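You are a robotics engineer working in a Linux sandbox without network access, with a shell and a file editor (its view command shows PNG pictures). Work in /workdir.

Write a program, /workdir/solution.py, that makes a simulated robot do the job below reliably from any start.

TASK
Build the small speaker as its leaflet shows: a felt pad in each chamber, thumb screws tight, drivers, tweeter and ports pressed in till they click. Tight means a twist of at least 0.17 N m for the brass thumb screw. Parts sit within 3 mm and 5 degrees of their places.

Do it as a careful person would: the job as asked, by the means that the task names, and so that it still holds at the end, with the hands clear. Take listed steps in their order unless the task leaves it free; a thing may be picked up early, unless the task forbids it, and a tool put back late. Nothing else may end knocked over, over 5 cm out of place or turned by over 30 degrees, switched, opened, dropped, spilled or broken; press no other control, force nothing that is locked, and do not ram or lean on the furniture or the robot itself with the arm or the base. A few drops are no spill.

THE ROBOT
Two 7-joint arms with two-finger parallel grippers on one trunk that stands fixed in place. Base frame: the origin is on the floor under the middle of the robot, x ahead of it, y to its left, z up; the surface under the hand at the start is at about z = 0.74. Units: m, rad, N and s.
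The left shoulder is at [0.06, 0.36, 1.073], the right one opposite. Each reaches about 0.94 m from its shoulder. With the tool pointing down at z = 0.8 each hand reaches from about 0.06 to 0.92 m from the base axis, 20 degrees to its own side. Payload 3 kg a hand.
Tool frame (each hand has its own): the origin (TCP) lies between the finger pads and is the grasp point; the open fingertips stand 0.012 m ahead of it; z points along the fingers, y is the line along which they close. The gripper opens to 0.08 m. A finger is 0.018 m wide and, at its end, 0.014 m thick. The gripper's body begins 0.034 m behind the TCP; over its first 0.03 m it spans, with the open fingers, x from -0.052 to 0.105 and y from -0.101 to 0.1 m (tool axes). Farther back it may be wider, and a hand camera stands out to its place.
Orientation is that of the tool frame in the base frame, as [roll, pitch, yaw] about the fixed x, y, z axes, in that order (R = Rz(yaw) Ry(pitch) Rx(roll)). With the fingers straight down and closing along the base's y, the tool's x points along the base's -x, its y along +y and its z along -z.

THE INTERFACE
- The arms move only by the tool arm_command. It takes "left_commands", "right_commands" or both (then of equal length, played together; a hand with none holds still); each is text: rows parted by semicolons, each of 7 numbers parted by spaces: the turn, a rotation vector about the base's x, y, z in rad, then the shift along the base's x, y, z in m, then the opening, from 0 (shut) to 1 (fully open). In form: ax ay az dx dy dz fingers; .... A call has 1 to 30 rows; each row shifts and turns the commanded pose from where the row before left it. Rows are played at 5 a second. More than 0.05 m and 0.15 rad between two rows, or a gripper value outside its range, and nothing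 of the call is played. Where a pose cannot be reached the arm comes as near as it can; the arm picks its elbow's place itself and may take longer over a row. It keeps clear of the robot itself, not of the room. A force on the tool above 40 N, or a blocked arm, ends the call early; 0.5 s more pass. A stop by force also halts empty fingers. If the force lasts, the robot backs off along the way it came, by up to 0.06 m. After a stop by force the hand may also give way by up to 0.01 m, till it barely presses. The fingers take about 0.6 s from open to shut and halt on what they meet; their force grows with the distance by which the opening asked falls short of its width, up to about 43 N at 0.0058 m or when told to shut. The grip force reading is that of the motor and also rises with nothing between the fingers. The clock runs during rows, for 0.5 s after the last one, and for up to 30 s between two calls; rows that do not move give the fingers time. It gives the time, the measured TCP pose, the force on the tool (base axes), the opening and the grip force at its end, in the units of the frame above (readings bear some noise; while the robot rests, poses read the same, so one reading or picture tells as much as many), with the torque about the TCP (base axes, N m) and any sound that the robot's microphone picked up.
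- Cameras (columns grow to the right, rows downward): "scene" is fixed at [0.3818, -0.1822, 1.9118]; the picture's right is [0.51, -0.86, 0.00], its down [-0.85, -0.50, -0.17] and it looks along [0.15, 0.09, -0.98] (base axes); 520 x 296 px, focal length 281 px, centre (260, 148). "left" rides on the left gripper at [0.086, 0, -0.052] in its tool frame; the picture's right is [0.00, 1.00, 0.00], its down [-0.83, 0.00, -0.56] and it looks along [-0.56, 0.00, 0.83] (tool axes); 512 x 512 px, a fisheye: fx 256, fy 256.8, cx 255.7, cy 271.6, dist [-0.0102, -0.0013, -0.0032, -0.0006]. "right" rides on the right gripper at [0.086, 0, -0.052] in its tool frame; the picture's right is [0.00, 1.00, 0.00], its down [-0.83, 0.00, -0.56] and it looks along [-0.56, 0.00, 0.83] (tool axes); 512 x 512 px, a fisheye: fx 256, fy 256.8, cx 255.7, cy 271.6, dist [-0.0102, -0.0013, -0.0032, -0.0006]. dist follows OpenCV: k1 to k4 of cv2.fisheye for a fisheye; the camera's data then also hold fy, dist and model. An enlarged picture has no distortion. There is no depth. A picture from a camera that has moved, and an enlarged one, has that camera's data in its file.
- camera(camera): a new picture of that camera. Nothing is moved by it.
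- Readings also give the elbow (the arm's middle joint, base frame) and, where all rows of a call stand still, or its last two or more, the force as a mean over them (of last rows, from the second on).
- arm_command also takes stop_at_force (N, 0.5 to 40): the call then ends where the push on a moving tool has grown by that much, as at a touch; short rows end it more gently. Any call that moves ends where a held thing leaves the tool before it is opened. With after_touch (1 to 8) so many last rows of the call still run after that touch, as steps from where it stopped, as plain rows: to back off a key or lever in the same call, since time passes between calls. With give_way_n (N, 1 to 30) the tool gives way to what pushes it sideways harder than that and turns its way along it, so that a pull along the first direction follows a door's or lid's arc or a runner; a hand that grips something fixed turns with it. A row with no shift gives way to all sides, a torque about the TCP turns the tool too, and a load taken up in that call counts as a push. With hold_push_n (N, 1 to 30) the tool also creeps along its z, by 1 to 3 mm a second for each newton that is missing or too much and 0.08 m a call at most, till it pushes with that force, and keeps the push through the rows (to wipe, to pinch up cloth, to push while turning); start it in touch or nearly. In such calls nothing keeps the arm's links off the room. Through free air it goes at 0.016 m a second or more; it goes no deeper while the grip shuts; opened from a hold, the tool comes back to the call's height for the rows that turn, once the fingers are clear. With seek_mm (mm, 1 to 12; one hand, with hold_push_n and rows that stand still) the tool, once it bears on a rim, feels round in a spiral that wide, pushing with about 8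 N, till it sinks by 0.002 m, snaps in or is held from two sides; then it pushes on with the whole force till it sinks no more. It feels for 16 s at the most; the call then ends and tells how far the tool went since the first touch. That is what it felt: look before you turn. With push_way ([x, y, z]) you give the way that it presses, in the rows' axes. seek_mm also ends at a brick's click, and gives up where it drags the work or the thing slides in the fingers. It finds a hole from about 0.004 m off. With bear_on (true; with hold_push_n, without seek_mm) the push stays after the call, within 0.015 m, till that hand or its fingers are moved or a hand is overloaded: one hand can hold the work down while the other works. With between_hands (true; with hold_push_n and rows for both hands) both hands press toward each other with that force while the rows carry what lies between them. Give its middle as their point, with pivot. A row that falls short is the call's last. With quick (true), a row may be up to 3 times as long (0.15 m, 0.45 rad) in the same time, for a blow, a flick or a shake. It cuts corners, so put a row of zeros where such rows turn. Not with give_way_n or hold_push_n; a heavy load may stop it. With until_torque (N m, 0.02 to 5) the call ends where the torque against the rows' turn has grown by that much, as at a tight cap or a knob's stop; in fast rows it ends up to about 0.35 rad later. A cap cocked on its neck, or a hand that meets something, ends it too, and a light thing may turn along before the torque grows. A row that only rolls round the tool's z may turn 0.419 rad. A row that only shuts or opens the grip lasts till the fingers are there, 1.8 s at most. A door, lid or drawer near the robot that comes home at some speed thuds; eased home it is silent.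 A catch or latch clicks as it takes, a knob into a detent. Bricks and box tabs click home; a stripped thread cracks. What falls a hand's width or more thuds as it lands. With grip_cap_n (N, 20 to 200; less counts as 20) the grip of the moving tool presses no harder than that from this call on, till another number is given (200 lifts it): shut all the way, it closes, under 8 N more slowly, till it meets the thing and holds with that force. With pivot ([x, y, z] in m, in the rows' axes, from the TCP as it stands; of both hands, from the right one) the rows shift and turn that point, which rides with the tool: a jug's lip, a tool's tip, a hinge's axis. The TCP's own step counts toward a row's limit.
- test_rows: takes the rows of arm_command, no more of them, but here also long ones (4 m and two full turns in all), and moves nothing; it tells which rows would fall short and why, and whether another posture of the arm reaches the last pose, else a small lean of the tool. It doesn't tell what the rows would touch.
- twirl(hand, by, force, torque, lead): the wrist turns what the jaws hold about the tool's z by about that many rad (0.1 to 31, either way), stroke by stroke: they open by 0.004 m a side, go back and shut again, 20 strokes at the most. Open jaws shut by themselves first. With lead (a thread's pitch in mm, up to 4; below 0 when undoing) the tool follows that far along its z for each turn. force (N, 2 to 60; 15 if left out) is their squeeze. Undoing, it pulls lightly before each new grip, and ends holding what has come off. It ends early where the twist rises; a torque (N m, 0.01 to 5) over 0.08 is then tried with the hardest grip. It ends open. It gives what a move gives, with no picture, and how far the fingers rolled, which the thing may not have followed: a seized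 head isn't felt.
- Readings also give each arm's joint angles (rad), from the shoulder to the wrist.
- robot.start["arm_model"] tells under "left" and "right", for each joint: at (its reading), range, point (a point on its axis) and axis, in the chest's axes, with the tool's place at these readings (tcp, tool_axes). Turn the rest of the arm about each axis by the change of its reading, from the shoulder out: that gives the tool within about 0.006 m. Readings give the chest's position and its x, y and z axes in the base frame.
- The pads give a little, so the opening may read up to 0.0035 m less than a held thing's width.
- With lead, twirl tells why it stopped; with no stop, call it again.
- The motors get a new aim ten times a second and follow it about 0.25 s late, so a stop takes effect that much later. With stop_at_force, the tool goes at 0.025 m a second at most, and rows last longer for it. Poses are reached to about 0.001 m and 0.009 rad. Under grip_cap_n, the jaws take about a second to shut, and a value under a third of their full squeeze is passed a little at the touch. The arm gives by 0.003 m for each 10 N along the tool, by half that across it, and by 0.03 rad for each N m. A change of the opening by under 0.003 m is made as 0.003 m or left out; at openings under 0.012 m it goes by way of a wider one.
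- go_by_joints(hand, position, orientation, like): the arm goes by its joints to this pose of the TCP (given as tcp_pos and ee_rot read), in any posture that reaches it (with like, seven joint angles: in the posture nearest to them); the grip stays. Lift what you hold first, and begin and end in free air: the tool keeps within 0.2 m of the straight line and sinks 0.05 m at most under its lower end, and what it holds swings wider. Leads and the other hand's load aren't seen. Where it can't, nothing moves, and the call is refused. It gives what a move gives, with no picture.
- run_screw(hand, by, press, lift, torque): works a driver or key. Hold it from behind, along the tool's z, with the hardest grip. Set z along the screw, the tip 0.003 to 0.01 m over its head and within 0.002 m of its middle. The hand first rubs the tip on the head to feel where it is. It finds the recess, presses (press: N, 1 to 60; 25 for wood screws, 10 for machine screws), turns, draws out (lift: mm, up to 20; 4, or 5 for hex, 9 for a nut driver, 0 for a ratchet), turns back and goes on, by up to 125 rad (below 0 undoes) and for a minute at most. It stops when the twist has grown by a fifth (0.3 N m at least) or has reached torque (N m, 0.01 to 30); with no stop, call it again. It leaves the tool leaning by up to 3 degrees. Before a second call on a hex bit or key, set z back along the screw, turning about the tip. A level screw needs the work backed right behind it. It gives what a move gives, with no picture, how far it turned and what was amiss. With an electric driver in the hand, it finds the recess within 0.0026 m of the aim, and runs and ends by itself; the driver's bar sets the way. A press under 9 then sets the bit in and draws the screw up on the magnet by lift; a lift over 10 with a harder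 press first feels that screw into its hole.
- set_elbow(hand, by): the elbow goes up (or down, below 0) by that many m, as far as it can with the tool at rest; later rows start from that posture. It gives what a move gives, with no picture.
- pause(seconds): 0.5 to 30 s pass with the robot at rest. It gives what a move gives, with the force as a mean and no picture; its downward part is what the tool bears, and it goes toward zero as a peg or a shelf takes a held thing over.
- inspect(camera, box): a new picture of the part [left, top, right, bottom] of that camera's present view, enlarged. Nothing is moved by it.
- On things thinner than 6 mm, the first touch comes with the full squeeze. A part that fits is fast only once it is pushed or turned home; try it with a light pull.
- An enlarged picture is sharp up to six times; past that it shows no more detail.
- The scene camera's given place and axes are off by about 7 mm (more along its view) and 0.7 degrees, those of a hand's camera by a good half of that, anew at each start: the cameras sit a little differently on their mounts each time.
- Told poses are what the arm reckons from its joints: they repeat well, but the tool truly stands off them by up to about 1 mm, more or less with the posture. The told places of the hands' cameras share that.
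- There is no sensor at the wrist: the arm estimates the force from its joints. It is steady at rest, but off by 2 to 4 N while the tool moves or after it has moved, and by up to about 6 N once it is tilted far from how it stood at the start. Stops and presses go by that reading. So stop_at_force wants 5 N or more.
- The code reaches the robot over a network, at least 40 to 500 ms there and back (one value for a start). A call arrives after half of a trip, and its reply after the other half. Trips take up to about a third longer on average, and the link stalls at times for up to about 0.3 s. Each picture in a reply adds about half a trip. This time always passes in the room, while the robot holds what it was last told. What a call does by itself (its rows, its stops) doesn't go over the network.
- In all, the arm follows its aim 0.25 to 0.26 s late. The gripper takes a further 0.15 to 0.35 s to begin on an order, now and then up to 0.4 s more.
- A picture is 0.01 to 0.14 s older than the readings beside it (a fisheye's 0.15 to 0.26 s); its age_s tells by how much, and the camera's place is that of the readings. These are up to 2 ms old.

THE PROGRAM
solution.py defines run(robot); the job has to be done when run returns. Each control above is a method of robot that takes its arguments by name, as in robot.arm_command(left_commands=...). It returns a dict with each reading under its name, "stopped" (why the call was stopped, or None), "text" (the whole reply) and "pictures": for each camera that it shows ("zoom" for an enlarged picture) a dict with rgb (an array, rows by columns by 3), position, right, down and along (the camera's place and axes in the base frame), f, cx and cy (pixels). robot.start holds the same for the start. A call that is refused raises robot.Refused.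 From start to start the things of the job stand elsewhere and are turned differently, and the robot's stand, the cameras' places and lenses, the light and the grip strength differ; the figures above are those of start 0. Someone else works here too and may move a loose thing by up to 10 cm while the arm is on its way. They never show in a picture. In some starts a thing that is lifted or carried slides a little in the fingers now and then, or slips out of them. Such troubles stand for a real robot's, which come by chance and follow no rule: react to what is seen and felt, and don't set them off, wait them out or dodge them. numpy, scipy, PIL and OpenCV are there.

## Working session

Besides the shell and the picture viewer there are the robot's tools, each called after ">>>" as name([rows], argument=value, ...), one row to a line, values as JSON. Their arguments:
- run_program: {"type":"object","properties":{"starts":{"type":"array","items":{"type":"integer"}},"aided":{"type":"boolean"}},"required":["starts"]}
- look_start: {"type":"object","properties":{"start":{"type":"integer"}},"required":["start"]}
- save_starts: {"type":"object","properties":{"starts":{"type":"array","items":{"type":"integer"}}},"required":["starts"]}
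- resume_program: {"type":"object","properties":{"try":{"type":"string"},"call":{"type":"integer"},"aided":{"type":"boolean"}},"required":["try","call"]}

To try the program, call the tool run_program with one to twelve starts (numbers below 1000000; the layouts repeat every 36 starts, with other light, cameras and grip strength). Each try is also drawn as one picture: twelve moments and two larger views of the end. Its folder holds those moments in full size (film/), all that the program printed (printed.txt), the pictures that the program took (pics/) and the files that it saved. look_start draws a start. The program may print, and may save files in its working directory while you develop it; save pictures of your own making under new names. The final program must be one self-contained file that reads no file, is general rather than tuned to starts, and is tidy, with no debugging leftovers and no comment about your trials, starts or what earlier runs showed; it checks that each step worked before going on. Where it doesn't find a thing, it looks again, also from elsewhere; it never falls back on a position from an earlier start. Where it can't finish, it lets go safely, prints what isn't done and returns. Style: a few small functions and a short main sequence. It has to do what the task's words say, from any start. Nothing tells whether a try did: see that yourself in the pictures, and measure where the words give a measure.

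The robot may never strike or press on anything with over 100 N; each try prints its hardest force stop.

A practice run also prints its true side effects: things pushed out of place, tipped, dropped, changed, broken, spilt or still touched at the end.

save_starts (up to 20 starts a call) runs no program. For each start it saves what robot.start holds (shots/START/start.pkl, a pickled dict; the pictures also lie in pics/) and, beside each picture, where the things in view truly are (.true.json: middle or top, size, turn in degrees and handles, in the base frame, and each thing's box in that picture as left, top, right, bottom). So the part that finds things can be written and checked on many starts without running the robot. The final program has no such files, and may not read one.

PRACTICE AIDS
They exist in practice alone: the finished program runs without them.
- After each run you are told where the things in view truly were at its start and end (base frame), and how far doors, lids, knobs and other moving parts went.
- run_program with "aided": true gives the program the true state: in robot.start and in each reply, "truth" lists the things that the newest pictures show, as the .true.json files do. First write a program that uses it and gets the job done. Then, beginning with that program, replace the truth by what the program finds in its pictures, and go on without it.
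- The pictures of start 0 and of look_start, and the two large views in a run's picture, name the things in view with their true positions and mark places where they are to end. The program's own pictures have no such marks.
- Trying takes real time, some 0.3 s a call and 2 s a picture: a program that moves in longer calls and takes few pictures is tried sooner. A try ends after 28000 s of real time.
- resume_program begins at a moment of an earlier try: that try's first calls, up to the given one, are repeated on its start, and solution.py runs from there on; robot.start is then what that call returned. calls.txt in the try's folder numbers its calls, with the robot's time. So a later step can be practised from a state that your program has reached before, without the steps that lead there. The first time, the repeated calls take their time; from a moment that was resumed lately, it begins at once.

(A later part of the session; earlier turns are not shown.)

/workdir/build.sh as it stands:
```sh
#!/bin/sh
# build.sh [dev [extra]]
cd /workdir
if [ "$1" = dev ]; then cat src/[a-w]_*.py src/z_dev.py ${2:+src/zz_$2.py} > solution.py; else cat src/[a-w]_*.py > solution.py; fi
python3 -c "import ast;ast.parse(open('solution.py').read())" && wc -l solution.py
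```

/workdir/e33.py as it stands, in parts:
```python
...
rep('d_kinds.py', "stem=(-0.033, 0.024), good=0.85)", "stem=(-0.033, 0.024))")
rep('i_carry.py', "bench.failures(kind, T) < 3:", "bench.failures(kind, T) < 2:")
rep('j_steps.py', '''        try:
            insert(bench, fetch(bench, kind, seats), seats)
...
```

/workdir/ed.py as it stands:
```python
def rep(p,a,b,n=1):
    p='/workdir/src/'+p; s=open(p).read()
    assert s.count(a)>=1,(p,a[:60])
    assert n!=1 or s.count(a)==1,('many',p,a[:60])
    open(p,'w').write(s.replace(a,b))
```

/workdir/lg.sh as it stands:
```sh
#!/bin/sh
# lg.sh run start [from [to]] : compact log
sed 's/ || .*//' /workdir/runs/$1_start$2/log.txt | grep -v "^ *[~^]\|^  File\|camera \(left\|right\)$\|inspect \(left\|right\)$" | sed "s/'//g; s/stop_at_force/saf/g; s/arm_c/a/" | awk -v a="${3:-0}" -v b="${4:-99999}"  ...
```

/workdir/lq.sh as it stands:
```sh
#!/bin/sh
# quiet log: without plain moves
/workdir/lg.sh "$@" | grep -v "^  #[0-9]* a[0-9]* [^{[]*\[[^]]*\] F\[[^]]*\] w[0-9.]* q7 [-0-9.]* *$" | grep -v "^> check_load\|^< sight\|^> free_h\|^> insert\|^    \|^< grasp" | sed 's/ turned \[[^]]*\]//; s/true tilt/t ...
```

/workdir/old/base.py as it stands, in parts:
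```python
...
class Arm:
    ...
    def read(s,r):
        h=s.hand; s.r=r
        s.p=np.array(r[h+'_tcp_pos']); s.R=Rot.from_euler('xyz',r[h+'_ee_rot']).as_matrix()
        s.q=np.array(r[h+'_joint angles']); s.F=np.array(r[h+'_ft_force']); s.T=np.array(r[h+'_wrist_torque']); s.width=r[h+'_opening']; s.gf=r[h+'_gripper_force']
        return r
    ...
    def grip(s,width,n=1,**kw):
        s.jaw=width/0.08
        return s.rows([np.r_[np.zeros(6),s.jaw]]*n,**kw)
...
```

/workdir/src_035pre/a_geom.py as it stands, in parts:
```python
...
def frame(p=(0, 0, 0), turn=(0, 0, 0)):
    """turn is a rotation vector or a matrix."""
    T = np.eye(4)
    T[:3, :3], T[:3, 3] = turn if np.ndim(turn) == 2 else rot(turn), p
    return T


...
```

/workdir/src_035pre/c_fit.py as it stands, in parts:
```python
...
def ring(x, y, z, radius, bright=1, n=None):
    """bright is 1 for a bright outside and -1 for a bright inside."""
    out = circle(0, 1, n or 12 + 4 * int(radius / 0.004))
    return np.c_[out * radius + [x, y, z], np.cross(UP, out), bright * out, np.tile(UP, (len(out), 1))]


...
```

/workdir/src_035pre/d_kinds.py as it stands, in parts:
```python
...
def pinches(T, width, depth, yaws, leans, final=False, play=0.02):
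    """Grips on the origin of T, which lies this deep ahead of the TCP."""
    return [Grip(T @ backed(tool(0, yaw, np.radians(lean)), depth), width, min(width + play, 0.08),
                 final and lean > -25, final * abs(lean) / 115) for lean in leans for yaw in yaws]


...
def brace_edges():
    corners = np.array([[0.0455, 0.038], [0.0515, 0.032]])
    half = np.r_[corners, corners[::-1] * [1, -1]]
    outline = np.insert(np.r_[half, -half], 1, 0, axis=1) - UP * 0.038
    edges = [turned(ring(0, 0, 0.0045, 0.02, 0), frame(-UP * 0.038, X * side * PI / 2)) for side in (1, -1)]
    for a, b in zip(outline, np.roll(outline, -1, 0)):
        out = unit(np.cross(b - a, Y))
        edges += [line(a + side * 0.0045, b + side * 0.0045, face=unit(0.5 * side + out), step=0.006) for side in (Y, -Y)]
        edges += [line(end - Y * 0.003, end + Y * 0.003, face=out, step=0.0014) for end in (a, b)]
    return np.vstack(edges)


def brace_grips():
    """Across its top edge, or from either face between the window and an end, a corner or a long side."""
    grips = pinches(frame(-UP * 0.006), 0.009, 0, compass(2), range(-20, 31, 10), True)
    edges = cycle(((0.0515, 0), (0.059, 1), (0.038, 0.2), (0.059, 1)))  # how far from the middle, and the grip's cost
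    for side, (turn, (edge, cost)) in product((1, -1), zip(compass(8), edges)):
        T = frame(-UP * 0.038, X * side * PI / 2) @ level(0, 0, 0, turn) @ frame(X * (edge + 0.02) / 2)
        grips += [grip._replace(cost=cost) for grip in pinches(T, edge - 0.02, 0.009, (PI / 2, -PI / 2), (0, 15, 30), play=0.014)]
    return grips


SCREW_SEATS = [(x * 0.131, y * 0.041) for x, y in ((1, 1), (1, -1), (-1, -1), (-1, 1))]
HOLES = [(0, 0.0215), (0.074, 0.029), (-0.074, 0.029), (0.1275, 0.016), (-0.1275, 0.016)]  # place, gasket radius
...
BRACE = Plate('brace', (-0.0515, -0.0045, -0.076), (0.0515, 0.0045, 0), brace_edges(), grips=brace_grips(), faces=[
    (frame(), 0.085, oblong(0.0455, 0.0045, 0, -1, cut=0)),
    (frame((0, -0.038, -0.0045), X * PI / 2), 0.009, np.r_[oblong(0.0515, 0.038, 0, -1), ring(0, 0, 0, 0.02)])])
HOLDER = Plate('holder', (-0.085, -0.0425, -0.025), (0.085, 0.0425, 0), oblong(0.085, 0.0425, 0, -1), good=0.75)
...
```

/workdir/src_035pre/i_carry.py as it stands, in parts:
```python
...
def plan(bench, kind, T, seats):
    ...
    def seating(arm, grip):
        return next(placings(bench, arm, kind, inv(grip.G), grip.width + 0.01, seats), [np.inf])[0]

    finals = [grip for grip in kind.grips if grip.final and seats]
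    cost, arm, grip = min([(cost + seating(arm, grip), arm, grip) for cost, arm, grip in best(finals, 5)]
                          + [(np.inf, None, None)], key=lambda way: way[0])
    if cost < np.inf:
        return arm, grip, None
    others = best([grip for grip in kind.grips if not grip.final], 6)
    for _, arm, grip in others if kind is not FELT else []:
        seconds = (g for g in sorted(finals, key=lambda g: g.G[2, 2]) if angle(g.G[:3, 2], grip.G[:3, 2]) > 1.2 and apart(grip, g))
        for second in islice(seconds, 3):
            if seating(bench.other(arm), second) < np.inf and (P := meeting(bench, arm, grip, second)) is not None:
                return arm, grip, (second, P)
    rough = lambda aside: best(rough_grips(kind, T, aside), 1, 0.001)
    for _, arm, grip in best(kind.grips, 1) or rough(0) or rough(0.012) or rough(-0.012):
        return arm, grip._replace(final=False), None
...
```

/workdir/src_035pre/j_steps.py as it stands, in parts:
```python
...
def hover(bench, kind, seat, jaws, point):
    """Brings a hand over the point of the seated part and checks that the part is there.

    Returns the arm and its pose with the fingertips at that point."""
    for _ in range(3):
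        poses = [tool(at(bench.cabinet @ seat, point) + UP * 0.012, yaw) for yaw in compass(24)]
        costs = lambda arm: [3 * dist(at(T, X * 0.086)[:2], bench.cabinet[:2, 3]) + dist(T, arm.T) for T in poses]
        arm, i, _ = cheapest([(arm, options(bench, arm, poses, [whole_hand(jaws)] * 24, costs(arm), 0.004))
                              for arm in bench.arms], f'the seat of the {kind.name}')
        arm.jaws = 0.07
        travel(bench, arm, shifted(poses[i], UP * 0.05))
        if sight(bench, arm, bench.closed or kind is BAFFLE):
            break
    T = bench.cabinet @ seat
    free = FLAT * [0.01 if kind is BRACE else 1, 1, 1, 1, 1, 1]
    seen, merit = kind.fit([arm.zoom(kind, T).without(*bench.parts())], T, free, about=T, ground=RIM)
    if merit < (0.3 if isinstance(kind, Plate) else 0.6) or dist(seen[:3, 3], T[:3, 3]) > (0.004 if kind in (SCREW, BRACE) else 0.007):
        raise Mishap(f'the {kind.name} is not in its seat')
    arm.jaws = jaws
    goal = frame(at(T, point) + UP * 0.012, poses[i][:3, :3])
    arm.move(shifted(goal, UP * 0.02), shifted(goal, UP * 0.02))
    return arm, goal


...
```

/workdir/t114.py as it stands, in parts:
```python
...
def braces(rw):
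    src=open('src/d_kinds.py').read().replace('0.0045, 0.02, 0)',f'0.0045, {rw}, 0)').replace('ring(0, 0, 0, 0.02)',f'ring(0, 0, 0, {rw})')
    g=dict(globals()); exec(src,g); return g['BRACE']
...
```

```bash
cd /workdir && python - <<'E'
from ed import rep
rep('d_kinds.py',"ring(0, 0, 0.0045, 0.02, 0)","ring(0, 0, 0.0045, WINDOW, 0)")
rep('d_kinds.py',"frame(X * (edge + 0.02) / 2)","frame(X * (edge + WINDOW) / 2)")
rep('d_kinds.py',"pinches(T, edge - 0.02, 0.009,","pinches(T, edge - WINDOW, 0.009,")
rep('d_kinds.py',"ring(0, 0, 0, 0.02)])])","ring(0, 0, 0, WINDOW)])])")
rep('d_kinds.py',"SCREW_SEATS = [","WINDOW = 0.0216  # the radius of the hole in a brace\nSCREW_SEATS = [")
rep('i_carry.py',"if not grip.final], 6)","if not grip.final], 30 if kind is BRACE else 6)")
rep('j_steps.py',"""    for _ in range(3):
        try:
            return step""","""    for _ in range(6):
        try:
            return step""")
E
(time python t107.py 1 30 31 32 > a.txt 2>&1 &  python t107.py 2 39 40 42 > b.txt 2>&1; wait); cat a.txt b.txt
```

```text
30 NONE [0.557 0.048 0.754] in cab frame [0.016 0.005] yaw -180.0
30 NONE [0.62  0.055 0.754] in cab frame [ 0.079 -0.004] yaw 10.0
30 NONE [0.602 0.063 0.754] in cab frame [0.064 0.009] yaw -1.0
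30 NONE [0.563 0.043 0.754] in cab frame [ 0.02  -0.002] yaw -166.0
31 NONE [0.642 0.115 0.745] in cab frame [ 0.089 -0.117] yaw -180.0
32 NONE [0.475 0.101 0.754] in cab frame [-0.037 -0.007] yaw -175.0
{'NONE': 6, 'lay': 6, 'pass': 5}
39 NONE [0.559 0.146 0.754] in cab frame [0.053 0.002] yaw 167.0
42 NONE [0.459 0.247 0.745] in cab frame [ 0.131 -0.138] yaw 131.0
42 NONE [0.47  0.031 0.754] in cab frame [-0.033  0.003] yaw -170.0
{'lay': 10, 'NONE': 3, 'pass': 5}
real	0m15.794s
user	0m15.642s
sys	0m0.092s
```

```bash
cd /workdir && ./build.sh dev && cp -r src src_035 && wc -l solution.py && python -c "import ast;ast.parse(open('solution.py').read())"
```

```text
1908 solution.py
1908 solution.py
```

>>> run_program(starts=[45,50,66,69,70,72,73,74,77,79,82,84])

```text
start 45: the program ran to its end; ended at 2241 s after 630 calls; force stops 0; side effects: none; picture: runs/035_start45/film.png
truly, at the start (base frame, m): small speaker cabinet middle [0.541, 0.081, 0.79], turned -35.0 degrees; window brace middle [0.608, 0.315, 0.787], turned -91.0 degrees; window brace middle [0.66, 0.315, 0.787], turned -91.0 degrees; felt pad middle [0.77, 0.361, 0.75], turned 62.0 degrees; felt pad middle [0.439, 0.337, 0.75], turned 35.0 degrees; felt pad middle [0.913, 0.358, 0.75], turned 45.0 degrees; small baffle middle [0.802, 0.069, 0.768], turned -92.0 degrees; brass thumb screw middle [0.891, -0.369, 0.751], turned -58.0 degrees; brass thumb screw middle [0.83, -0.123, 0.751], turned 77.0 degrees; brass thumb screw middle [0.648, -0.286, 0.751], turned 75.0 degrees; brass thumb screw middle [0.647, -0.349, 0.751], turned 1.0 degrees; cone driver middle [0.645, -0.13, 0.762], turned -111.0 degrees; cone driver middle [0.887, -0.246, 0.762], turned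 -21.0 degrees; dome tweeter middle [0.514, -0.4, 0.753], turned 49.0 degrees; port tube middle [0.469, -0.211, 0.755], turned -121.0 degrees; port tube middle [0.57, -0.252, 0.755], turned 35.0 degrees
truly, at the end (base frame, m): small speaker cabinet middle [0.538, 0.077, 0.79], turned -35.0 degrees; small baffle middle [0.538, 0.076, 0.834], turned -35.0 degrees; brass thumb screw middle [0.669, 0.035, 0.839], turned 84.0 degrees; brass thumb screw middle [0.621, -0.032, 0.839], turned 19.0 degrees; brass thumb screw middle [0.408, 0.119, 0.839], turned -102.0 degrees; brass thumb screw middle [0.455, 0.186, 0.839], turned 175.0 degrees; cone driver middle [0.599, 0.033, 0.827], turned -115.0 degrees; cone driver middle [0.478, 0.119, 0.827], turned 123.0 degrees; dome tweeter middle [0.538, 0.076, 0.836], turned 74.0 degrees; port tube middle [0.435, 0.15, 0.824], turned 8.0 degrees; port tube middle [0.642, 0.003, 0.824], turned -53.0 degrees
Trying again, as the port does not go into its seat.
The speaker is built.

start 50: the program ran to its end; ended at 2554 s after 677 calls; force stops 0; side effects: none; picture: runs/035_start50/film.png
truly, at the start (base frame, m): small speaker cabinet middle [0.593, 0.066, 0.79], turned -93.0 degrees; window brace middle [0.54, 0.327, 0.787], turned -105.0 degrees; window brace middle [0.59, 0.313, 0.787], turned -105.0 degrees; felt pad middle [0.724, 0.255, 0.75], turned 171.0 degrees; felt pad middle [0.426, 0.083, 0.75], turned 113.0 degrees; felt pad middle [0.72, 0.404, 0.75], turned 48.0 degrees; small baffle middle [0.75, 0.04, 0.768], turned -90.0 degrees; brass thumb screw middle [0.565, -0.164, 0.751], turned -177.0 degrees; brass thumb screw middle [0.414, -0.152, 0.751], turned -65.0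 degrees; brass thumb screw middle [0.839, -0.218, 0.751], turned -117.0 degrees; brass thumb screw middle [0.793, -0.151, 0.751], turned -28.0 degrees; cone driver middle [0.443, -0.031, 0.762], turned -38.0 degrees; cone driver middle [0.495, -0.358, 0.762], turned -139.0 degrees; dome tweeter middle [0.625, -0.29, 0.753], turned 6.0 degrees; port tube middle [0.512, -0.27, 0.755], turned -143.0 degrees; port tube middle [0.825, -0.349, 0.755], turned 114.0 degrees
truly, at the end (base frame, m): small speaker cabinet middle [0.582, 0.066, 0.79], turned -93.0 degrees; small baffle middle [0.582, 0.066, 0.834], turned 87.0 degrees; brass thumb screw middle [0.534, -0.063, 0.839], turned 22.0 degrees; brass thumb screw middle [0.629, 0.195, 0.839], turned 162.0 degrees; brass thumb screw middle [0.547, 0.199, 0.839], turned 171.0 degrees; brass thumb screw middle [0.616, -0.067, 0.839], turned 50.0 degrees; cone driver middle [0.579, -0.008, 0.827], turned -116.0 degrees; cone driver middle [0.586, 0.14, 0.827], turned -67.0 degrees; dome tweeter middle [0.582, 0.066, 0.836], turned 63.0 degrees; port tube middle [0.588, 0.193, 0.824], turned -2.0 degrees; port tube middle [0.576, -0.061, 0.824], turned 0.0 degrees
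Trying again, as no hand gets to the port.
The speaker is built.

start 66: the program ran to its end; ended at 2254 s after 624 calls; force stops 0; side effects: none; picture: runs/035_start66/film.png
truly, at the start (base frame, m): small speaker cabinet middle [0.542, 0.04, 0.79], turned 13.0 degrees; window brace middle [0.571, 0.248, 0.787], turned -110.0 degrees; window brace middle [0.62, 0.23, 0.787], turned -110.0 degrees; felt pad middle [0.746, 0.243, 0.75], turned 66.0 degrees; felt pad middle [0.732, 0.347, 0.75], turned -152.0 degrees; felt pad middle [0.838, 0.343, 0.75], turned 131.0 degrees; small baffle middle [0.8, -0.01, 0.768], turned -90.0 degrees; brass thumb screw middle [0.871, -0.312, 0.751], turned 132.0 degrees; brass thumb screw middle [0.855, -0.244, 0.751], turned 18.0 degrees; brass thumb screw middle [0.669, -0.208, 0.751], turned -72.0 degrees; brass thumb screw middle [0.516, -0.107, 0.751], turned 128.0 degrees; cone driver middle [0.53, -0.243, 0.762], turned 161.0 degrees; cone driver middle [0.566, -0.346, 0.762], turned 9.0 degrees; dome tweeter middle [0.684, -0.127, 0.753], turned -162.0 degrees; port tube middle [0.606, -0.425, 0.755], turned 1.0 degrees; port tube middle [0.678, -0.421, 0.755], turned -177.0 degrees
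truly, at the end (base frame, m): small speaker cabinet middle [0.544, 0.039, 0.79], turned 14.0 degrees; small baffle middle [0.544, 0.039, 0.834], turned 14.0 degrees; brass thumb screw middle [0.661, 0.111, 0.839], turned 142.0 degrees; brass thumb screw middle [0.681, 0.032, 0.839], turned 92.0 degrees; brass thumb screw middle [0.407, 0.046, 0.839], turned -70.0 degrees; brass thumb screw middle [0.427, -0.033, 0.839], turned 46.0 degrees; cone driver middle [0.472, 0.021, 0.827], turned -5.0 degrees; cone driver middle [0.616, 0.058, 0.827], turned 9.0 degrees; dome tweeter middle [0.544, 0.039, 0.836], turned -162.0 degrees; port tube middle [0.667, 0.071, 0.824], turned -1.0 degrees; port tube middle [0.421, 0.008, 0.824], turned -93.0 degrees
Trying again, as the driver slipped out.
Trying again, as the port is no longer there.
The speaker is built.

start 69: the program ran to its end; ended at 2557 s after 721 calls; force stops 0; side effects: none; picture: runs/035_start69/film.png
truly, at the start (base frame, m): small speaker cabinet middle [0.493, 0.067, 0.79], turned 151.0 degrees; window brace middle [0.436, 0.293, 0.787], turned -79.0 degrees; window brace middle [0.487, 0.303, 0.787], turned -79.0 degrees; felt pad middle [0.821, 0.343, 0.75], turned -114.0 degrees; felt pad middle [0.594, 0.273, 0.75], turned 14.0 degrees; felt pad middle [0.769, 0.254, 0.75], turned -99.0 degrees; small baffle middle [0.75, 0.04, 0.768], turned -90.0 degrees; brass thumb screw middle [0.498, -0.323, 0.751], turned 27.0 degrees; brass thumb screw middle [0.887, -0.212, 0.751], turned -172.0 degrees; brass thumb screw middle [0.42, -0.115, 0.751], turned 94.0 degrees; brass thumb screw middle [0.594, -0.335, 0.751], turned -52.0 degrees; cone driver middle [0.844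, -0.284, 0.762], turned -26.0 degrees; cone driver middle [0.386, -0.285, 0.762], turned -20.0 degrees; dome tweeter middle [0.606, -0.259, 0.753], turned 98.0 degrees; port tube middle [0.547, -0.122, 0.755], turned 105.0 degrees; port tube middle [0.538, -0.216, 0.755], turned 44.0 degrees
truly, at the end (base frame, m): small speaker cabinet middle [0.493, 0.071, 0.79], turned 150.0 degrees; small baffle middle [0.493, 0.071, 0.834], turned 150.0 degrees; brass thumb screw middle [0.586, -0.03, 0.839], turned 46.0 degrees; brass thumb screw middle [0.359, 0.1, 0.839], turned -125.0 degrees; brass thumb screw middle [0.627, 0.042, 0.839], turned 87.0 degrees; brass thumb screw middle [0.399, 0.171, 0.839], turned -97.0 degrees; cone driver middle [0.557, 0.035, 0.827], turned 80.0 degrees; cone driver middle [0.429, 0.108, 0.827], turned 132.0 degrees; dome tweeter middle [0.493, 0.071, 0.836], turned 98.0 degrees; port tube middle [0.383, 0.134, 0.824], turned 136.0 degrees; port tube middle [0.604, 0.009, 0.824], turned -16.0 degrees
The speaker is built.

start 70: the program ran to its end; ended at 2606 s after 694 calls; force stops 1, the hardest at 40 N; side effects: none; picture: runs/035_start70/film.png
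truly, at the start (base frame, m): small speaker cabinet middle [0.588, 0.004, 0.79], turned -91.0 degrees; window brace middle [0.591, 0.354, 0.787], turned -77.0 degrees; window brace middle [0.642, 0.366, 0.787], turned -77.0 degrees; felt pad middle [0.433, 0.148, 0.75], turned -86.0 degrees; felt pad middle [0.745, 0.343, 0.75], turned -35.0 degrees; felt pad middle [0.361, 0.222, 0.75], turned -91.0 degrees; small baffle middle [0.752, 0.064, 0.768], turned -93.0 degrees; brass thumb screw middle [0.412, -0.103, 0.751], turned -58.0 degrees; brass thumb screw middle [0.483, -0.32, 0.751], turned -27.0 degrees; brass thumb screw middle [0.773, -0.131, 0.751], turned 58.0 degrees; brass thumb screw middle [0.323, -0.068, 0.751], turned 22.0 degrees; cone driver middle [0.533, -0.217, 0.762], turned 176.0 degrees; cone driver middle [0.592, -0.313, 0.762], turned 101.0 degrees; dome tweeter middle [0.658, -0.405, 0.753], turned 103.0 degrees; port tube middle [0.356, -0.257, 0.755], turned -153.0 degrees; port tube middle [0.838, -0.243, 0.755], turned -1.0 degrees
truly, at the end (base frame, m): small speaker cabinet middle [0.582, 0.004, 0.79], turned -91.0 degrees; small baffle middle [0.582, 0.004, 0.834], turned 90.0 degrees; brass thumb screw middle [0.624, 0.135, 0.839], turned 169.0 degrees; brass thumb screw middle [0.542, 0.136, 0.839], turned 168.0 degrees; brass thumb screw middle [0.621, -0.127, 0.839], turned 27.0 degrees; brass thumb screw middle [0.539, -0.126, 0.839], turned 12.0 degrees; cone driver middle [0.581, -0.07, 0.827], turned 27.0 degrees; cone driver middle [0.582, 0.078, 0.827], turned 176.0 degrees; dome tweeter middle [0.582, 0.004, 0.836], turned 147.0 degrees; port tube middle [0.583, 0.131, 0.824], turned -40.0 degrees; port tube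 middle [0.581, -0.123, 0.824], turned 2.0 degrees
Trying again, as the grip on the thumb screw failed.
Trying again, as the grip on the thumb screw failed.
The speaker is built.

start 72: the program ran to its end; ended at 2191 s after 565 calls; force stops 2, the hardest at 40 N; side effects: none; picture: runs/035_start72/film.png
truly, at the start (base frame, m): small speaker cabinet middle [0.639, 0.006, 0.79], turned -92.0 degrees; window brace middle [0.495, 0.275, 0.787], turned -103.0 degrees; window brace middle [0.546, 0.263, 0.787], turned -103.0 degrees; felt pad middle [0.454, 0.089, 0.75], turned -33.0 degrees; felt pad middle [0.805, 0.197, 0.75], turned -65.0 degrees; felt pad middle [0.931, 0.337, 0.75], turned 17.0 degrees; small baffle middle [0.801, -0.023, 0.768], turned -87.0 degrees; brass thumb screw middle [0.47, -0.128, 0.751], turned -155.0 degrees; brass thumb screw middle [0.577, -0.214, 0.751], turned 0.0 degrees; brass thumb screw middle [0.402, -0.229, 0.751], turned -150.0 degrees; brass thumb screw middle [0.48, -0.33, 0.751], turned 53.0 degrees; cone driver middle [0.456, -0.022, 0.762], turned 108.0 degrees; cone driver middle [0.517, -0.417, 0.762], turned 178.0 degrees; dome tweeter middle [0.899, -0.336, 0.753], turned 17.0 degrees; port tube middle [0.586, -0.28, 0.755], turned -9.0 degrees; port tube middle [0.652, -0.261, 0.755], turned -165.0 degrees
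truly, at the end (base frame, m): small speaker cabinet middle [0.626, 0.009, 0.79], turned -91.0 degrees; small baffle middle [0.625, 0.009, 0.834], turned 89.0 degrees; brass thumb screw middle [0.669, 0.14, 0.839], turned 156.0 degrees; brass thumb screw middle [0.665, -0.122, 0.839], turned 53.0 degrees; brass thumb screw middle [0.587, 0.141, 0.839], turned 170.0 degrees; brass thumb screw middle [0.583, -0.121, 0.839], turned 20.0 degrees; cone driver middle [0.624, -0.065, 0.827], turned 47.0 degrees; cone driver middle [0.626, 0.083, 0.827], turned -107.0 degrees; dome tweeter middle [0.625, 0.009, 0.836], turned 137.0 degrees; port tube middle [0.627, 0.136, 0.824], turned 30.0 degrees; port tube middle [0.623, -0.118, 0.824], turned -28.0 degrees
Trying again, as the felt pad is no longer there.
The speaker is built.

start 73: the program ran to its end; ended at 2539 s after 653 calls; force stops 0; side effects: none; picture: runs/035_start73/film.png
truly, at the start (base frame, m): small speaker cabinet middle [0.553, 0.112, 0.79], turned -162.0 degrees; window brace middle [0.606, 0.349, 0.787], turned -97.0 degrees; window brace middle [0.657, 0.343, 0.787], turned -97.0 degrees; felt pad middle [0.759, 0.305, 0.75], turned -159.0 degrees; felt pad middle [0.853, 0.384, 0.75], turned -62.0 degrees; felt pad middle [0.866, 0.266, 0.75], turned -42.0 degrees; small baffle middle [0.848, 0.047, 0.768], turned -88.0 degrees; brass thumb screw middle [0.748, -0.105, 0.751], turned 123.0 degrees; brass thumb screw middle [0.439, -0.343, 0.751], turned -126.0 degrees; brass thumb screw middle [0.658, -0.139, 0.751], turned -169.0 degrees; brass thumb screw middle [0.657, -0.051, 0.751], turned -39.0 degrees; cone driver middle [0.468, -0.085, 0.762], turned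 80.0 degrees; cone driver middle [0.578, -0.165, 0.762], turned -33.0 degrees; dome tweeter middle [0.776, -0.441, 0.753], turned -174.0 degrees; port tube middle [0.877, -0.416, 0.755], turned -70.0 degrees; port tube middle [0.544, -0.303, 0.755], turned 97.0 degrees
truly, at the end (base frame, m): small speaker cabinet middle [0.546, 0.113, 0.79], turned -165.0 degrees; small baffle middle [0.546, 0.112, 0.834], turned 15.0 degrees; brass thumb screw middle [0.661, 0.187, 0.839], turned 125.0 degrees; brass thumb screw middle [0.409, 0.117, 0.839], turned -77.0 degrees; brass thumb screw middle [0.431, 0.038, 0.839], turned -32.0 degrees; brass thumb screw middle [0.683, 0.108, 0.839], turned 107.0 degrees; cone driver middle [0.617, 0.131, 0.827], turned -41.0 degrees; cone driver middle [0.475, 0.092, 0.827], turned 160.0 degrees; dome tweeter middle [0.546, 0.112, 0.836], turned -129.0 degrees; port tube middle [0.424, 0.078, 0.824], turned -90.0 degrees; port tube middle [0.668, 0.146, 0.824], turned -145.0 degrees
Trying again, as the port does not go into its seat.
Trying again, as the port is no longer there.
Trying again, as the port is no longer there.
The speaker is built.

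start 74: the program ran to its end; ended at 4267 s after 1125 calls; force stops 2, the hardest at 40 N; side effects: none; picture: runs/035_start74/film.png
truly, at the start (base frame, m): small speaker cabinet middle [0.439, 0.057, 0.79], turned 161.0 degrees; window brace middle [0.511, 0.323, 0.787], turned -80.0 degrees; window brace middle [0.563, 0.332, 0.787], turned -80.0 degrees; felt pad middle [0.655, 0.337, 0.75], turned -59.0 degrees; felt pad middle [0.748, 0.347, 0.75], turned -146.0 degrees; felt pad middle [0.767, 0.251, 0.75], turned -90.0 degrees; small baffle middle [0.705, 0.047, 0.768], turned -85.0 degrees; brass thumb screw middle [0.54, -0.135, 0.751], turned 96.0 degrees; brass thumb screw middle [0.543, -0.303, 0.751], turned -6.0 degrees; brass thumb screw middle [0.732, -0.402, 0.751], turned 70.0 degrees; brass thumb screw middle [0.601, -0.402, 0.751], turned 133.0 degrees; cone driver middle [0.416, -0.174, 0.762], turned -165.0 degrees; cone driver middle [0.45, -0.326, 0.762], turned -110.0 degrees; dome tweeter middle [0.608, -0.253, 0.753], turned 39.0 degrees; port tube middle [0.831, -0.243, 0.755], turned 4.0 degrees; port tube middle [0.506, -0.248, 0.755], turned -167.0 degrees
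truly, at the end (base frame, m): small speaker cabinet middle [0.626, -0.034, 0.79], turned 166.0 degrees; window brace middle [0.589, -0.023, 0.787], turned -104.0 degrees; window brace middle [0.664, -0.042, 0.787], turned -104.0 degrees; felt pad middle [0.626, -0.034, 0.759], turned -17.0 degrees; felt pad middle [0.712, -0.053, 0.759], turned -118.0 degrees; felt pad middle [0.534, -0.014, 0.759], turned 96.0 degrees; small baffle middle [0.627, -0.033, 0.834], turned -14.0 degrees; brass thumb screw middle [0.489, -0.042, 0.839], turned -65.0 degrees; brass thumb screw middle [0.744, -0.105, 0.839], turned 72.0 degrees; brass thumb screw middle [0.509, 0.037, 0.839], turned -109.0 degrees; brass thumb screw middle [0.763, -0.026, 0.839], turned 106.0 degrees; cone driver middle [0.699, -0.051, 0.827], turned 179.0 degrees; cone driver middle [0.45, -0.326, 0.762], turned -110.0 degrees; dome tweeter middle [0.608, -0.253, 0.753], turned 39.0 degrees; port tube middle [0.831, -0.243, 0.755], turned 4.0 degrees; port tube middle [0.506, -0.248, 0.755], turned -167.0 degrees
Trying again, as the felt pad is no longer there.
Trying again, as no good grip on the driver was found.
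Trying again, as no hand gets to the driver.
Not finished, as no loose driver was found. Still to fit: 1 x driver, 1 x tweeter, 2 x port.

start 77: the program ran to its end; ended at 2743 s after 839 calls; force stops 0; side effects: none; picture: runs/035_start77/film.png
truly, at the start (base frame, m): small speaker cabinet middle [0.429, 0.011, 0.79], turned 4.0 degrees; window brace middle [0.577, 0.366, 0.787], turned -96.0 degrees; window brace middle [0.629, 0.36, 0.787], turned -96.0 degrees; felt pad middle [0.812, 0.397, 0.75], turned 178.0 degrees; felt pad middle [0.49, 0.17, 0.75], turned -88.0 degrees; felt pad middle [0.756, 0.289, 0.75], turned 147.0 degrees; small baffle middle [0.728, 0.076, 0.768], turned -84.0 degrees; brass thumb screw middle [0.843, -0.222, 0.751], turned 18.0 degrees; brass thumb screw middle [0.384, -0.373, 0.751], turned 111.0 degrees; brass thumb screw middle [0.645, -0.333, 0.751], turned -83.0 degrees; brass thumb screw middle [0.79, -0.138, 0.751], turned -63.0 degrees; cone driver middle [0.486, -0.253, 0.762], turned 139.0 degrees; cone driver middle [0.614, -0.141, 0.762], turned 74.0 degrees; dome tweeter middle [0.564, -0.435, 0.753], turned -87.0 degrees; port tube middle [0.743, -0.438, 0.755], turned -76.0 degrees; port tube middle [0.712, -0.139, 0.755], turned -16.0 degrees
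truly, at the end (base frame, m): small speaker cabinet middle [0.426, 0.018, 0.79], turned 5.0 degrees; window brace middle [0.389, 0.015, 0.787], turned 95.0 degrees; window brace middle [0.464, 0.022, 0.787], turned 95.0 degrees; felt pad middle [0.513, 0.028, 0.759], turned 178.0 degrees; felt pad middle [0.425, 0.018, 0.759], turned 41.0 degrees; felt pad middle [0.342, 0.011, 0.759], turned 44.0 degrees; small baffle middle [0.426, 0.018, 0.834], turned -175.0 degrees; brass thumb screw middle [0.56, -0.011, 0.839], turned 84.0 degrees; brass thumb screw middle [0.553, 0.071, 0.839], turned -49.0 degrees; brass thumb screw middle [0.292, 0.046, 0.839], turned -80.0 degrees; brass thumb screw middle [0.682, 0.053, 0.751], turned 134.0 degrees; cone driver middle [0.486, -0.253, 0.762], turned 139.0 degrees; cone driver middle [0.614, -0.141, 0.762], turned 74.0 degrees; dome tweeter middle [0.564, -0.435, 0.753], turned -87.0 degrees; port tube middle [0.743, -0.438, 0.755], turned -76.0 degrees; port tube middle [0.711, -0.141, 0.755], turned -63.0 degrees
Trying again, as the thumb screw slipped out.
Trying again, as the grip on the thumb screw failed.
Trying again, as the thumb screw is no longer there.
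Trying again, as the thumb screw is no longer there.
Trying again, as the thumb screw is no longer there.
Trying again, as no room can be made for the hand.
Trying again, as no room can be made for the hand.
Trying again, as no room can be made for the hand.
Trying again, as the thumb screw is no longer there.
ABORT

start 79: the program ran to its end; ended at 2019 s after 558 calls; force stops 2, the hardest at 40 N; side effects: none; picture: runs/035_start79/film.png
truly, at the start (base frame, m): small speaker cabinet middle [0.434, 0.112, 0.79], turned -174.0 degrees; window brace middle [0.565, 0.359, 0.787], turned -112.0 degrees; window brace middle [0.613, 0.34, 0.787], turned -112.0 degrees; felt pad middle [0.894, 0.338, 0.75], turned -61.0 degrees; felt pad middle [0.433, 0.402, 0.75], turned 92.0 degrees; felt pad middle [0.739, 0.317, 0.75], turned -11.0 degrees; small baffle middle [0.75, 0.04, 0.768], turned -90.0 degrees; brass thumb screw middle [0.607, -0.33, 0.751], turned -2.0 degrees; brass thumb screw middle [0.739, -0.225, 0.764], turned -1.0 degrees; brass thumb screw middle [0.635, -0.209, 0.751], turned -111.0 degrees; brass thumb screw middle [0.789, -0.389, 0.751], turned -56.0 degrees; cone driver middle [0.441, -0.169, 0.762], turned 129.0 degrees; cone driver middle [0.825, -0.3, 0.762], turned -9.0 degrees; dome tweeter middle [0.629, -0.058, 0.753], turned 10.0 degrees; port tube middle [0.455, -0.024, 0.755], turned -174.0 degrees; port tube middle [0.539, -0.271, 0.755], turned 86.0 degrees
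truly, at the end (base frame, m): small speaker cabinet middle [0.429, 0.118, 0.79], turned -173.0 degrees; small baffle middle [0.429, 0.118, 0.834], turned -173.0 degrees; brass thumb screw middle [0.294, 0.142, 0.839], turned -30.0 degrees; brass thumb screw middle [0.564, 0.093, 0.839], turned 92.0 degrees; brass thumb screw middle [0.304, 0.061, 0.839], turned -31.0 degrees; brass thumb screw middle [0.554, 0.175, 0.839], turned 126.0 degrees; cone driver middle [0.502, 0.128, 0.827], turned 136.0 degrees; cone driver middle [0.355, 0.109, 0.827], turned 176.0 degrees; dome tweeter middle [0.429, 0.118, 0.836], turned 16.0 degrees; port tube middle [0.303, 0.103, 0.824], turned -110.0 degrees; port tube middle [0.555, 0.134, 0.824], turned 22.0 degrees
Trying again, as the thumb screw is no longer there.
The speaker is built.

start 82: the program ran to its end; ended at 2268 s after 559 calls; force stops 0; side effects: none; picture: runs/035_start82/film.png
truly, at the start (base frame, m): small speaker cabinet middle [0.442, 0.009, 0.79], turned -169.0 degrees; window brace middle [0.466, 0.223, 0.787], turned -93.0 degrees; window brace middle [0.518, 0.22, 0.787], turned -93.0 degrees; felt pad middle [0.766, 0.122, 0.75], turned 13.0 degrees; felt pad middle [0.908, 0.222, 0.75], turned -53.0 degrees; felt pad middle [0.771, 0.21, 0.75], turned -150.0 degrees; small baffle middle [0.741, -0.083, 0.768], turned -86.0 degrees; brass thumb screw middle [0.857, -0.413, 0.751], turned -126.0 degrees; brass thumb screw middle [0.532, -0.448, 0.751], turned 77.0 degrees; brass thumb screw middle [0.591, -0.151, 0.751], turned 17.0 degrees; brass thumb screw middle [0.578, -0.461, 0.751], turned 2.0 degrees; cone driver middle [0.616, -0.363, 0.762], turned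 143.0 degrees; cone driver middle [0.425, -0.353, 0.762], turned -145.0 degrees; dome tweeter middle [0.566, -0.227, 0.753], turned 16.0 degrees; port tube middle [0.665, -0.518, 0.755], turned -36.0 degrees; port tube middle [0.795, -0.464, 0.755], turned -32.0 degrees
truly, at the end (base frame, m): small speaker cabinet middle [0.438, 0.023, 0.79], turned -171.0 degrees; small baffle middle [0.438, 0.024, 0.834], turned 9.0 degrees; brass thumb screw middle [0.302, 0.043, 0.839], turned -73.0 degrees; brass thumb screw middle [0.574, 0.003, 0.839], turned 97.0 degrees; brass thumb screw middle [0.315, -0.038, 0.839], turned -27.0 degrees; brass thumb screw middle [0.561, 0.084, 0.839], turned 120.0 degrees; cone driver middle [0.511, 0.035, 0.827], turned 153.0 degrees; cone driver middle [0.365, 0.012, 0.827], turned 43.0 degrees; dome tweeter middle [0.438, 0.024, 0.836], turned 10.0 degrees; port tube middle [0.563, 0.044, 0.824], turned 54.0 degrees; port tube middle [0.312, 0.003, 0.824], turned -59.0 degrees
The speaker is built.

start 84: the program ran to its end; ended at 2300 s after 616 calls; force stops 1, the hardest at 40 N; side effects: none; picture: runs/035_start84/film.png
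truly, at the start (base frame, m): small speaker cabinet middle [0.589, 0.04, 0.79], turned -90.0 degrees; window brace middle [0.539, 0.319, 0.787], turned -89.0 degrees; window brace middle [0.591, 0.32, 0.787], turned -89.0 degrees; felt pad middle [0.39, 0.27, 0.75], turned -46.0 degrees; felt pad middle [0.781, 0.372, 0.75], turned -97.0 degrees; felt pad middle [0.677, 0.284, 0.75], turned 49.0 degrees; small baffle middle [0.749, 0.0, 0.768], turned -86.0 degrees; brass thumb screw middle [0.563, -0.246, 0.751], turned -53.0 degrees; brass thumb screw middle [0.548, -0.449, 0.751], turned -33.0 degrees; brass thumb screw middle [0.42, -0.125, 0.751], turned 107.0 degrees; brass thumb screw middle [0.42, -0.321, 0.751], turned 99.0 degrees; cone driver middle [0.447, -0.03, 0.762], turned 123.0 degrees; cone driver middle [0.327, -0.226, 0.762], turned 126.0 degrees; dome tweeter middle [0.856, -0.355, 0.753], turned 155.0 degrees; port tube middle [0.938, -0.225, 0.755], turned 105.0 degrees; port tube middle [0.472, -0.399, 0.755], turned -146.0 degrees
truly, at the end (base frame, m): small speaker cabinet middle [0.581, 0.039, 0.79], turned -89.0 degrees; small baffle middle [0.581, 0.04, 0.834], turned 90.0 degrees; brass thumb screw middle [0.621, 0.171, 0.839], turned 154.0 degrees; brass thumb screw middle [0.623, -0.091, 0.839], turned 32.0 degrees; brass thumb screw middle [0.541, -0.092, 0.839], turned 42.0 degrees; brass thumb screw middle [0.539, 0.17, 0.839], turned 159.0 degrees; cone driver middle [0.581, -0.034, 0.827], turned 63.0 degrees; cone driver middle [0.58, 0.114, 0.827], turned -175.0 degrees; dome tweeter middle [0.581, 0.04, 0.836], turned -145.0 degrees; port tube middle [0.582, -0.087, 0.824], turned 46.0 degrees; port tube middle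 [0.58, 0.167, 0.824], turned 30.0 degrees
Trying again, as no hand gets to the port.
The speaker is built.
```

```bash
cd /workdir && W=170 ./lq.sh 035 74 | grep -vE '^  #|in_hand|check_load|fit hover' | awk '/fetch ===== driver/{f=1} f' | head -90
```

```text
> fetch ===== driver (2 to go) after call 392
< search 17s driver 0.45 [0.372 0.088 0.803] t166 | 0.24 [0.51  0.032 0.82 ] t153 | -0.14 [ 0.244 -0.585  0.741] t180 | -0.16 [0.45  0.06  0.841] t180 | -0.24 [ 0.328 -0.
< find_speaker 6s True [0.4372 0.0598 0.8404] yaw 160.0 tilt 0
< search 4s driver 0.69 [0.367 0.084 0.808] t180 | 0.38 [0.521 0.051 0.821] t84 | 0.32 [0.457 0.059 0.813] t90
> survey 
> go_by_joints right [-0.873 -0.696  0.841  2.672  0.579  1.054 -0.478] -> [-0.1492 -0.3855  0.135   2.6243  0.0647  0.9007 -0.0637]
< find_speaker 5s True [0.4371 0.0597 0.8406] yaw 159.9 tilt 0
< search 18s driver 0.49 [0.522 0.033 0.816] t84 | 0.43 [0.369 0.088 0.803] t172 | 0.25 [0.46  0.061 0.815] t90 | -0.11 [ 0.243 -0.584  0.741] t180 | -0.15 [0.446 0.059 0
< find_speaker 5s True [0.4369 0.0601 0.84  ] yaw 159.9 tilt 0
< search 2s driver 0.54 [0.508 0.038 0.805] t180 | 0.43 [0.361 0.102 0.839] t71 | 0.41 [0.389 0.094 0.872] t76 | 0.11 [0.42  0.079 0.832] t88 | -0.03 [0.312 0.107 0.883] 
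< find_speaker 5s True [0.4371 0.06   0.8401] yaw 160.0 tilt 0
< search 4s driver 0.68 [0.366 0.084 0.808] t180 | 0.47 [0.525 0.033 0.821] t82 | 0.30 [0.448 0.043 0.812] t90
> survey 
< find_speaker 6s True [0.4371 0.0598 0.8406] yaw 159.9 tilt 0
< search 19s driver 0.47 [0.369 0.088 0.803] t173 | 0.30 [0.459 0.061 0.814] t90 | 0.27 [0.503 0.036 0.802] t173 | -0.09 [ 0.248 -0.593  0.772] t76 | -0.18 [0.444 0.066 0
< find_speaker 6s True [0.4371 0.0599 0.8403] yaw 160.0 tilt 0
< search 5s driver 0.68 [0.367 0.082 0.808] t180 | 0.41 [0.525 0.042 0.821] t82 | 0.30 [0.448 0.043 0.812] t90
< locate 112s [0.3666 0.0824 0.8083] yaw 180.0 tilt 180 
< plan 21s NONE
> drag 
< find_speaker 9s True [0.4442 0.054  0.8403] yaw 160.5 tilt 0
< search 7s driver 0.67 [0.372 0.079 0.808] t180 | 0.31 [0.514 0.029 0.802] t173 | 0.29 [0.454 0.036 0.812] t90
> survey 
< find_speaker 7s True [0.4441 0.0539 0.8407] yaw 160.4 tilt 0
< search 20s driver 0.48 [0.353 0.067 0.813] t95 | 0.47 [0.527 0.029 0.818] t83 | -0.03 [0.425 0.049 0.82 ] t90 | -0.14 [ 0.244 -0.585  0.741] t180 | -0.18 [0.452 0.052 0
> go_by_joints right [ 0.641  0.073 -0.232  1.913  0.019  1.157  0.401] -> [ 0.3598  0.0535  0.0335  1.8996 -0.0019  1.1885  0.3945]
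< find_speaker 7s True [0.4442 0.0541 0.8403] yaw 160.6 tilt 0
< search 6s driver 0.62 [0.369 0.097 0.813] t107 | 0.34 [0.515 0.032 0.804] t180 | 0.29 [0.46  0.047 0.812] t90
< find_speaker 3s True [0.444  0.0545 0.8403] yaw 160.5 tilt 0
< search 3s driver 0.54 [0.515 0.034 0.805] t180 | 0.43 [0.366 0.097 0.847] t66 | 0.40 [0.395 0.087 0.872] t76 | 0.17 [0.43  0.068 0.822] t90 | 0.03 [0.435 0.054 0.841] t
> survey 
< find_speaker 7s True [0.4442 0.0539 0.8406] yaw 160.5 tilt 0
< search 27s driver 0.50 [0.529 0.027 0.816] t85 | 0.45 [0.375 0.081 0.803] t174 | -0.04 [0.425 0.049 0.822] t91 | -0.13 [ 0.243 -0.584  0.741] t180 | -0.15 [ 0.238 -0.57
> go_by_joints right [ 0.571  0.077 -0.166  1.909  0.016  1.155  0.401] -> [ 0.3601  0.0552  0.0333  1.8974 -0.0019  1.189   0.3945]
> go_by_joints right [ 0.56   0.056 -0.171  1.899  0.01   1.187  0.386] -> [ 0.3257 -0.0273  0.0488  1.9635  0.0015  1.2054  0.3744]
> go_by_joints right [ 0.553 -0.028 -0.176  1.963 -0.005  1.204  0.379] -> [ 0.2768 -0.1086  0.0756  2.0222  0.0087  1.2276  0.3494]
< find_speaker 3s True [0.4439 0.0545 0.8398] yaw 160.6 tilt 0
< search 2s driver 0.55 [0.516 0.03  0.805] t180 | 0.39 [0.396 0.086 0.872] t76 | 0.34 [0.466 0.049 0.815] t90 | -0.56 [0.424 0.062 0.854] t0
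< find_speaker 6s True [0.444  0.0541 0.8403] yaw 160.5 tilt 0
< search 6s driver 0.66 [0.374 0.076 0.808] t179 | 0.48 [0.532 0.035 0.815] t88 | 0.30 [0.462 0.047 0.812] t90
< locate 130s [0.3738 0.0764 0.8083] yaw 180.0 tilt 179 
< plan 23s NONE
> drag 
< find_speaker 7s True [0.4819 0.0322 0.8406] yaw 162.3 tilt 0
< search 3s driver 0.56 [0.415 0.054 0.809] t169 | 0.50 [0.565 0.001 0.812] t90 | -0.18 [0.49  0.033 0.842] t180
> survey 
< find_speaker 6s True [0.482  0.0318 0.8406] yaw 162.2 tilt 0
< search 18s driver 0.50 [0.43  0.053 0.822] t80 | 0.49 [ 0.564 -0.008  0.822] t83 | -0.11 [ 0.243 -0.584  0.741] t180 | -0.16 [ 0.238 -0.576  0.772] t76 | -0.24 [0.494 0
> go_by_joints right [ 0.59  -0.222  0.01   2.47   0.003  0.895  0.597] -> [ 0.438  -0.1803  0.1188  2.3913  0.0266  0.9296  0.5394]
< find_speaker 6s True [0.4819 0.0323 0.8405] yaw 162.4 tilt 0
< search 4s driver 0.65 [0.41  0.055 0.805] t180 | 0.28 [0.553 0.011 0.804] t180 | 0.28 [0.502 0.029 0.812] t90
< find_speaker 3s True [0.4817 0.0326 0.8394] yaw 162.2 tilt 0
< search 3s driver 0.64 [0.554 0.011 0.807] t180 | 0.43 [0.403 0.072 0.844] t67 | 0.42 [0.398 0.039 0.871] t76 | 0.34 [0.491 0.053 0.813] t90 | -0.32 [0.371 0.062 0.882] 
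> survey 
< find_speaker 7s True [0.4817 0.0316 0.8406] yaw 162.2 tilt 0
< search 26s driver 0.51 [0.429 0.053 0.823] t81 | 0.42 [0.565 0.021 0.813] t93 | -0.01 [0.461 0.405 0.799] t76 | -0.12 [ 0.243 -0.584  0.741] t180 | -0.16 [ 0.236 -0.574
> go_by_joints right [ 0.641 -0.223 -0.04   2.471 -0.012  0.894  0.607] -> [ 0.438  -0.1805  0.1188  2.3914  0.0266  0.9296  0.5394]
> go_by_joints left [ 1.381 -0.421 -0.922  2.1   -0.337  1.319  0.592] -> [ 0.2425 -0.1594  0.0965  2.0688  0.0161  1.2316  0.332 ]
< find_speaker 7s True [0.482  0.0323 0.8405] yaw 162.4 tilt 0
< search 3s driver 0.66 [0.409 0.055 0.805] t180 | 0.47 [0.569 0.011 0.812] t90 | 0.28 [0.498 0.026 0.813] t90
< locate 109s [0.4092 0.0549 0.8055] yaw 180.0 tilt 180 
< plan 20s NONE
> drag 
< find_speaker 2s True [0.5131 0.0032 0.8399] yaw 164.9 tilt 0
< search 2s driver 0.74 [0.442 0.023 0.826] t180 | 0.54 [ 0.605 -0.019  0.818] t84 | 0.25 [0.529 0.007 0.812] t98 | -0.03 [0.442 0.024 0.835] t5
< find_speaker 4s True [0.5133 0.0029 0.8404] yaw 164.9 tilt 0
< search 3s driver 0.53 [0.441 0.019 0.805] t180 | 0.31 [ 0.601 -0.004  0.826] t67 | -0.24 [0.522 0.005 0.841] t180
> survey 
< find_speaker 4s True [0.5131 0.0028 0.8408] yaw 164.8 tilt 0
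< search 13s driver 0.51 [0.46  0.024 0.818] t92 | 0.42 [ 0.587 -0.018  0.805] t166 | -0.14 [ 0.243 -0.584  0.741] t180 | -0.16 [ 0.238 -0.576  0.772] t76 | -0.26 [0.523 
> go_by_joints right [ 0.642 -0.222 -0.04   2.47  -0.01   0.894  0.609] -> [ 0.4351 -0.1814  0.1191  2.3952  0.0269  0.9267  0.5366]
< find_speaker 4s True [0.5133 0.0033 0.8401] yaw 165.0 tilt 0
< search 2s driver 0.67 [0.439 0.023 0.807] t180 | 0.44 [ 0.598 -0.018  0.811] t90 | 0.28 [ 0.506 -0.014  0.813] t90 | -0.26 [0.523 0.003 0.841] t180
< find_speaker 3s True [0.5136 0.0048 0.8401] yaw 164.2 tilt 0
< search 1s driver 0.58 [ 0.588 -0.012  0.808] t179 | 0.44 [0.431 0.042 0.846] t70 | 0.43 [0.431 0.006 0.872] t76 | 0.22 [0.506 0.025 0.819] t90 | -0.07 [0.384 0.04  0.88
> survey 
< find_speaker 4s True [0.5129 0.0026 0.8409] yaw 164.8 tilt 0
< search 13s driver 0.52 [0.592 0.005 0.817] t84 | 0.51 [0.461 0.024 0.821] t87 | -0.16 [ 0.272 -0.58   0.772] t76 | -0.26 [ 0.467 -0.596  0.772] t76 | -0.26 [0.523 0.006
< find_speaker 3s True [0.5134 0.0048 0.8399] yaw 164.2 tilt 0
< search 1s driver 0.50 [ 0.582 -0.015  0.807] t180 | 0.43 [0.43  0.038 0.851] t69 | 0.40 [0.429 0.006 0.872] t76 | 0.19 [ 0.53  -0.009  0.818] t90 | -0.10 [0.384 0.04  0
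< find_speaker 4s True [0.5133 0.0032 0.8402] yaw 165.0 tilt 0
< search 2s driver 0.67 [0.44  0.023 0.805] t180 | 0.43 [ 0.599 -0.015  0.812] t90 | 0.30 [ 0.508 -0.015  0.813] t90 | -0.25 [0.523 0.002 0.841] t180
< locate 75s [0.4399 0.0227 0.8052] yaw 180.0 tilt 180 
< plan 13s NONE
> drag 
!! fetch: no good grip on the driver was found
> fetch ===== driver (2 to go) after call 694
< find_speaker 4s True [ 0.5508 -0.0154  0.8405] yaw 166.5 tilt 0
< search 3s driver 0.52 [0.481 0.001 0.805] t180 | 0.25 [ 0.623 -0.032  0.802] t180 | -0.20 [ 0.752 -0.055  0.872] t76 | -0.20 [ 0.719 -0.09   0.85 ] t0 | -0.20 [ 0.703 -
> survey 
```

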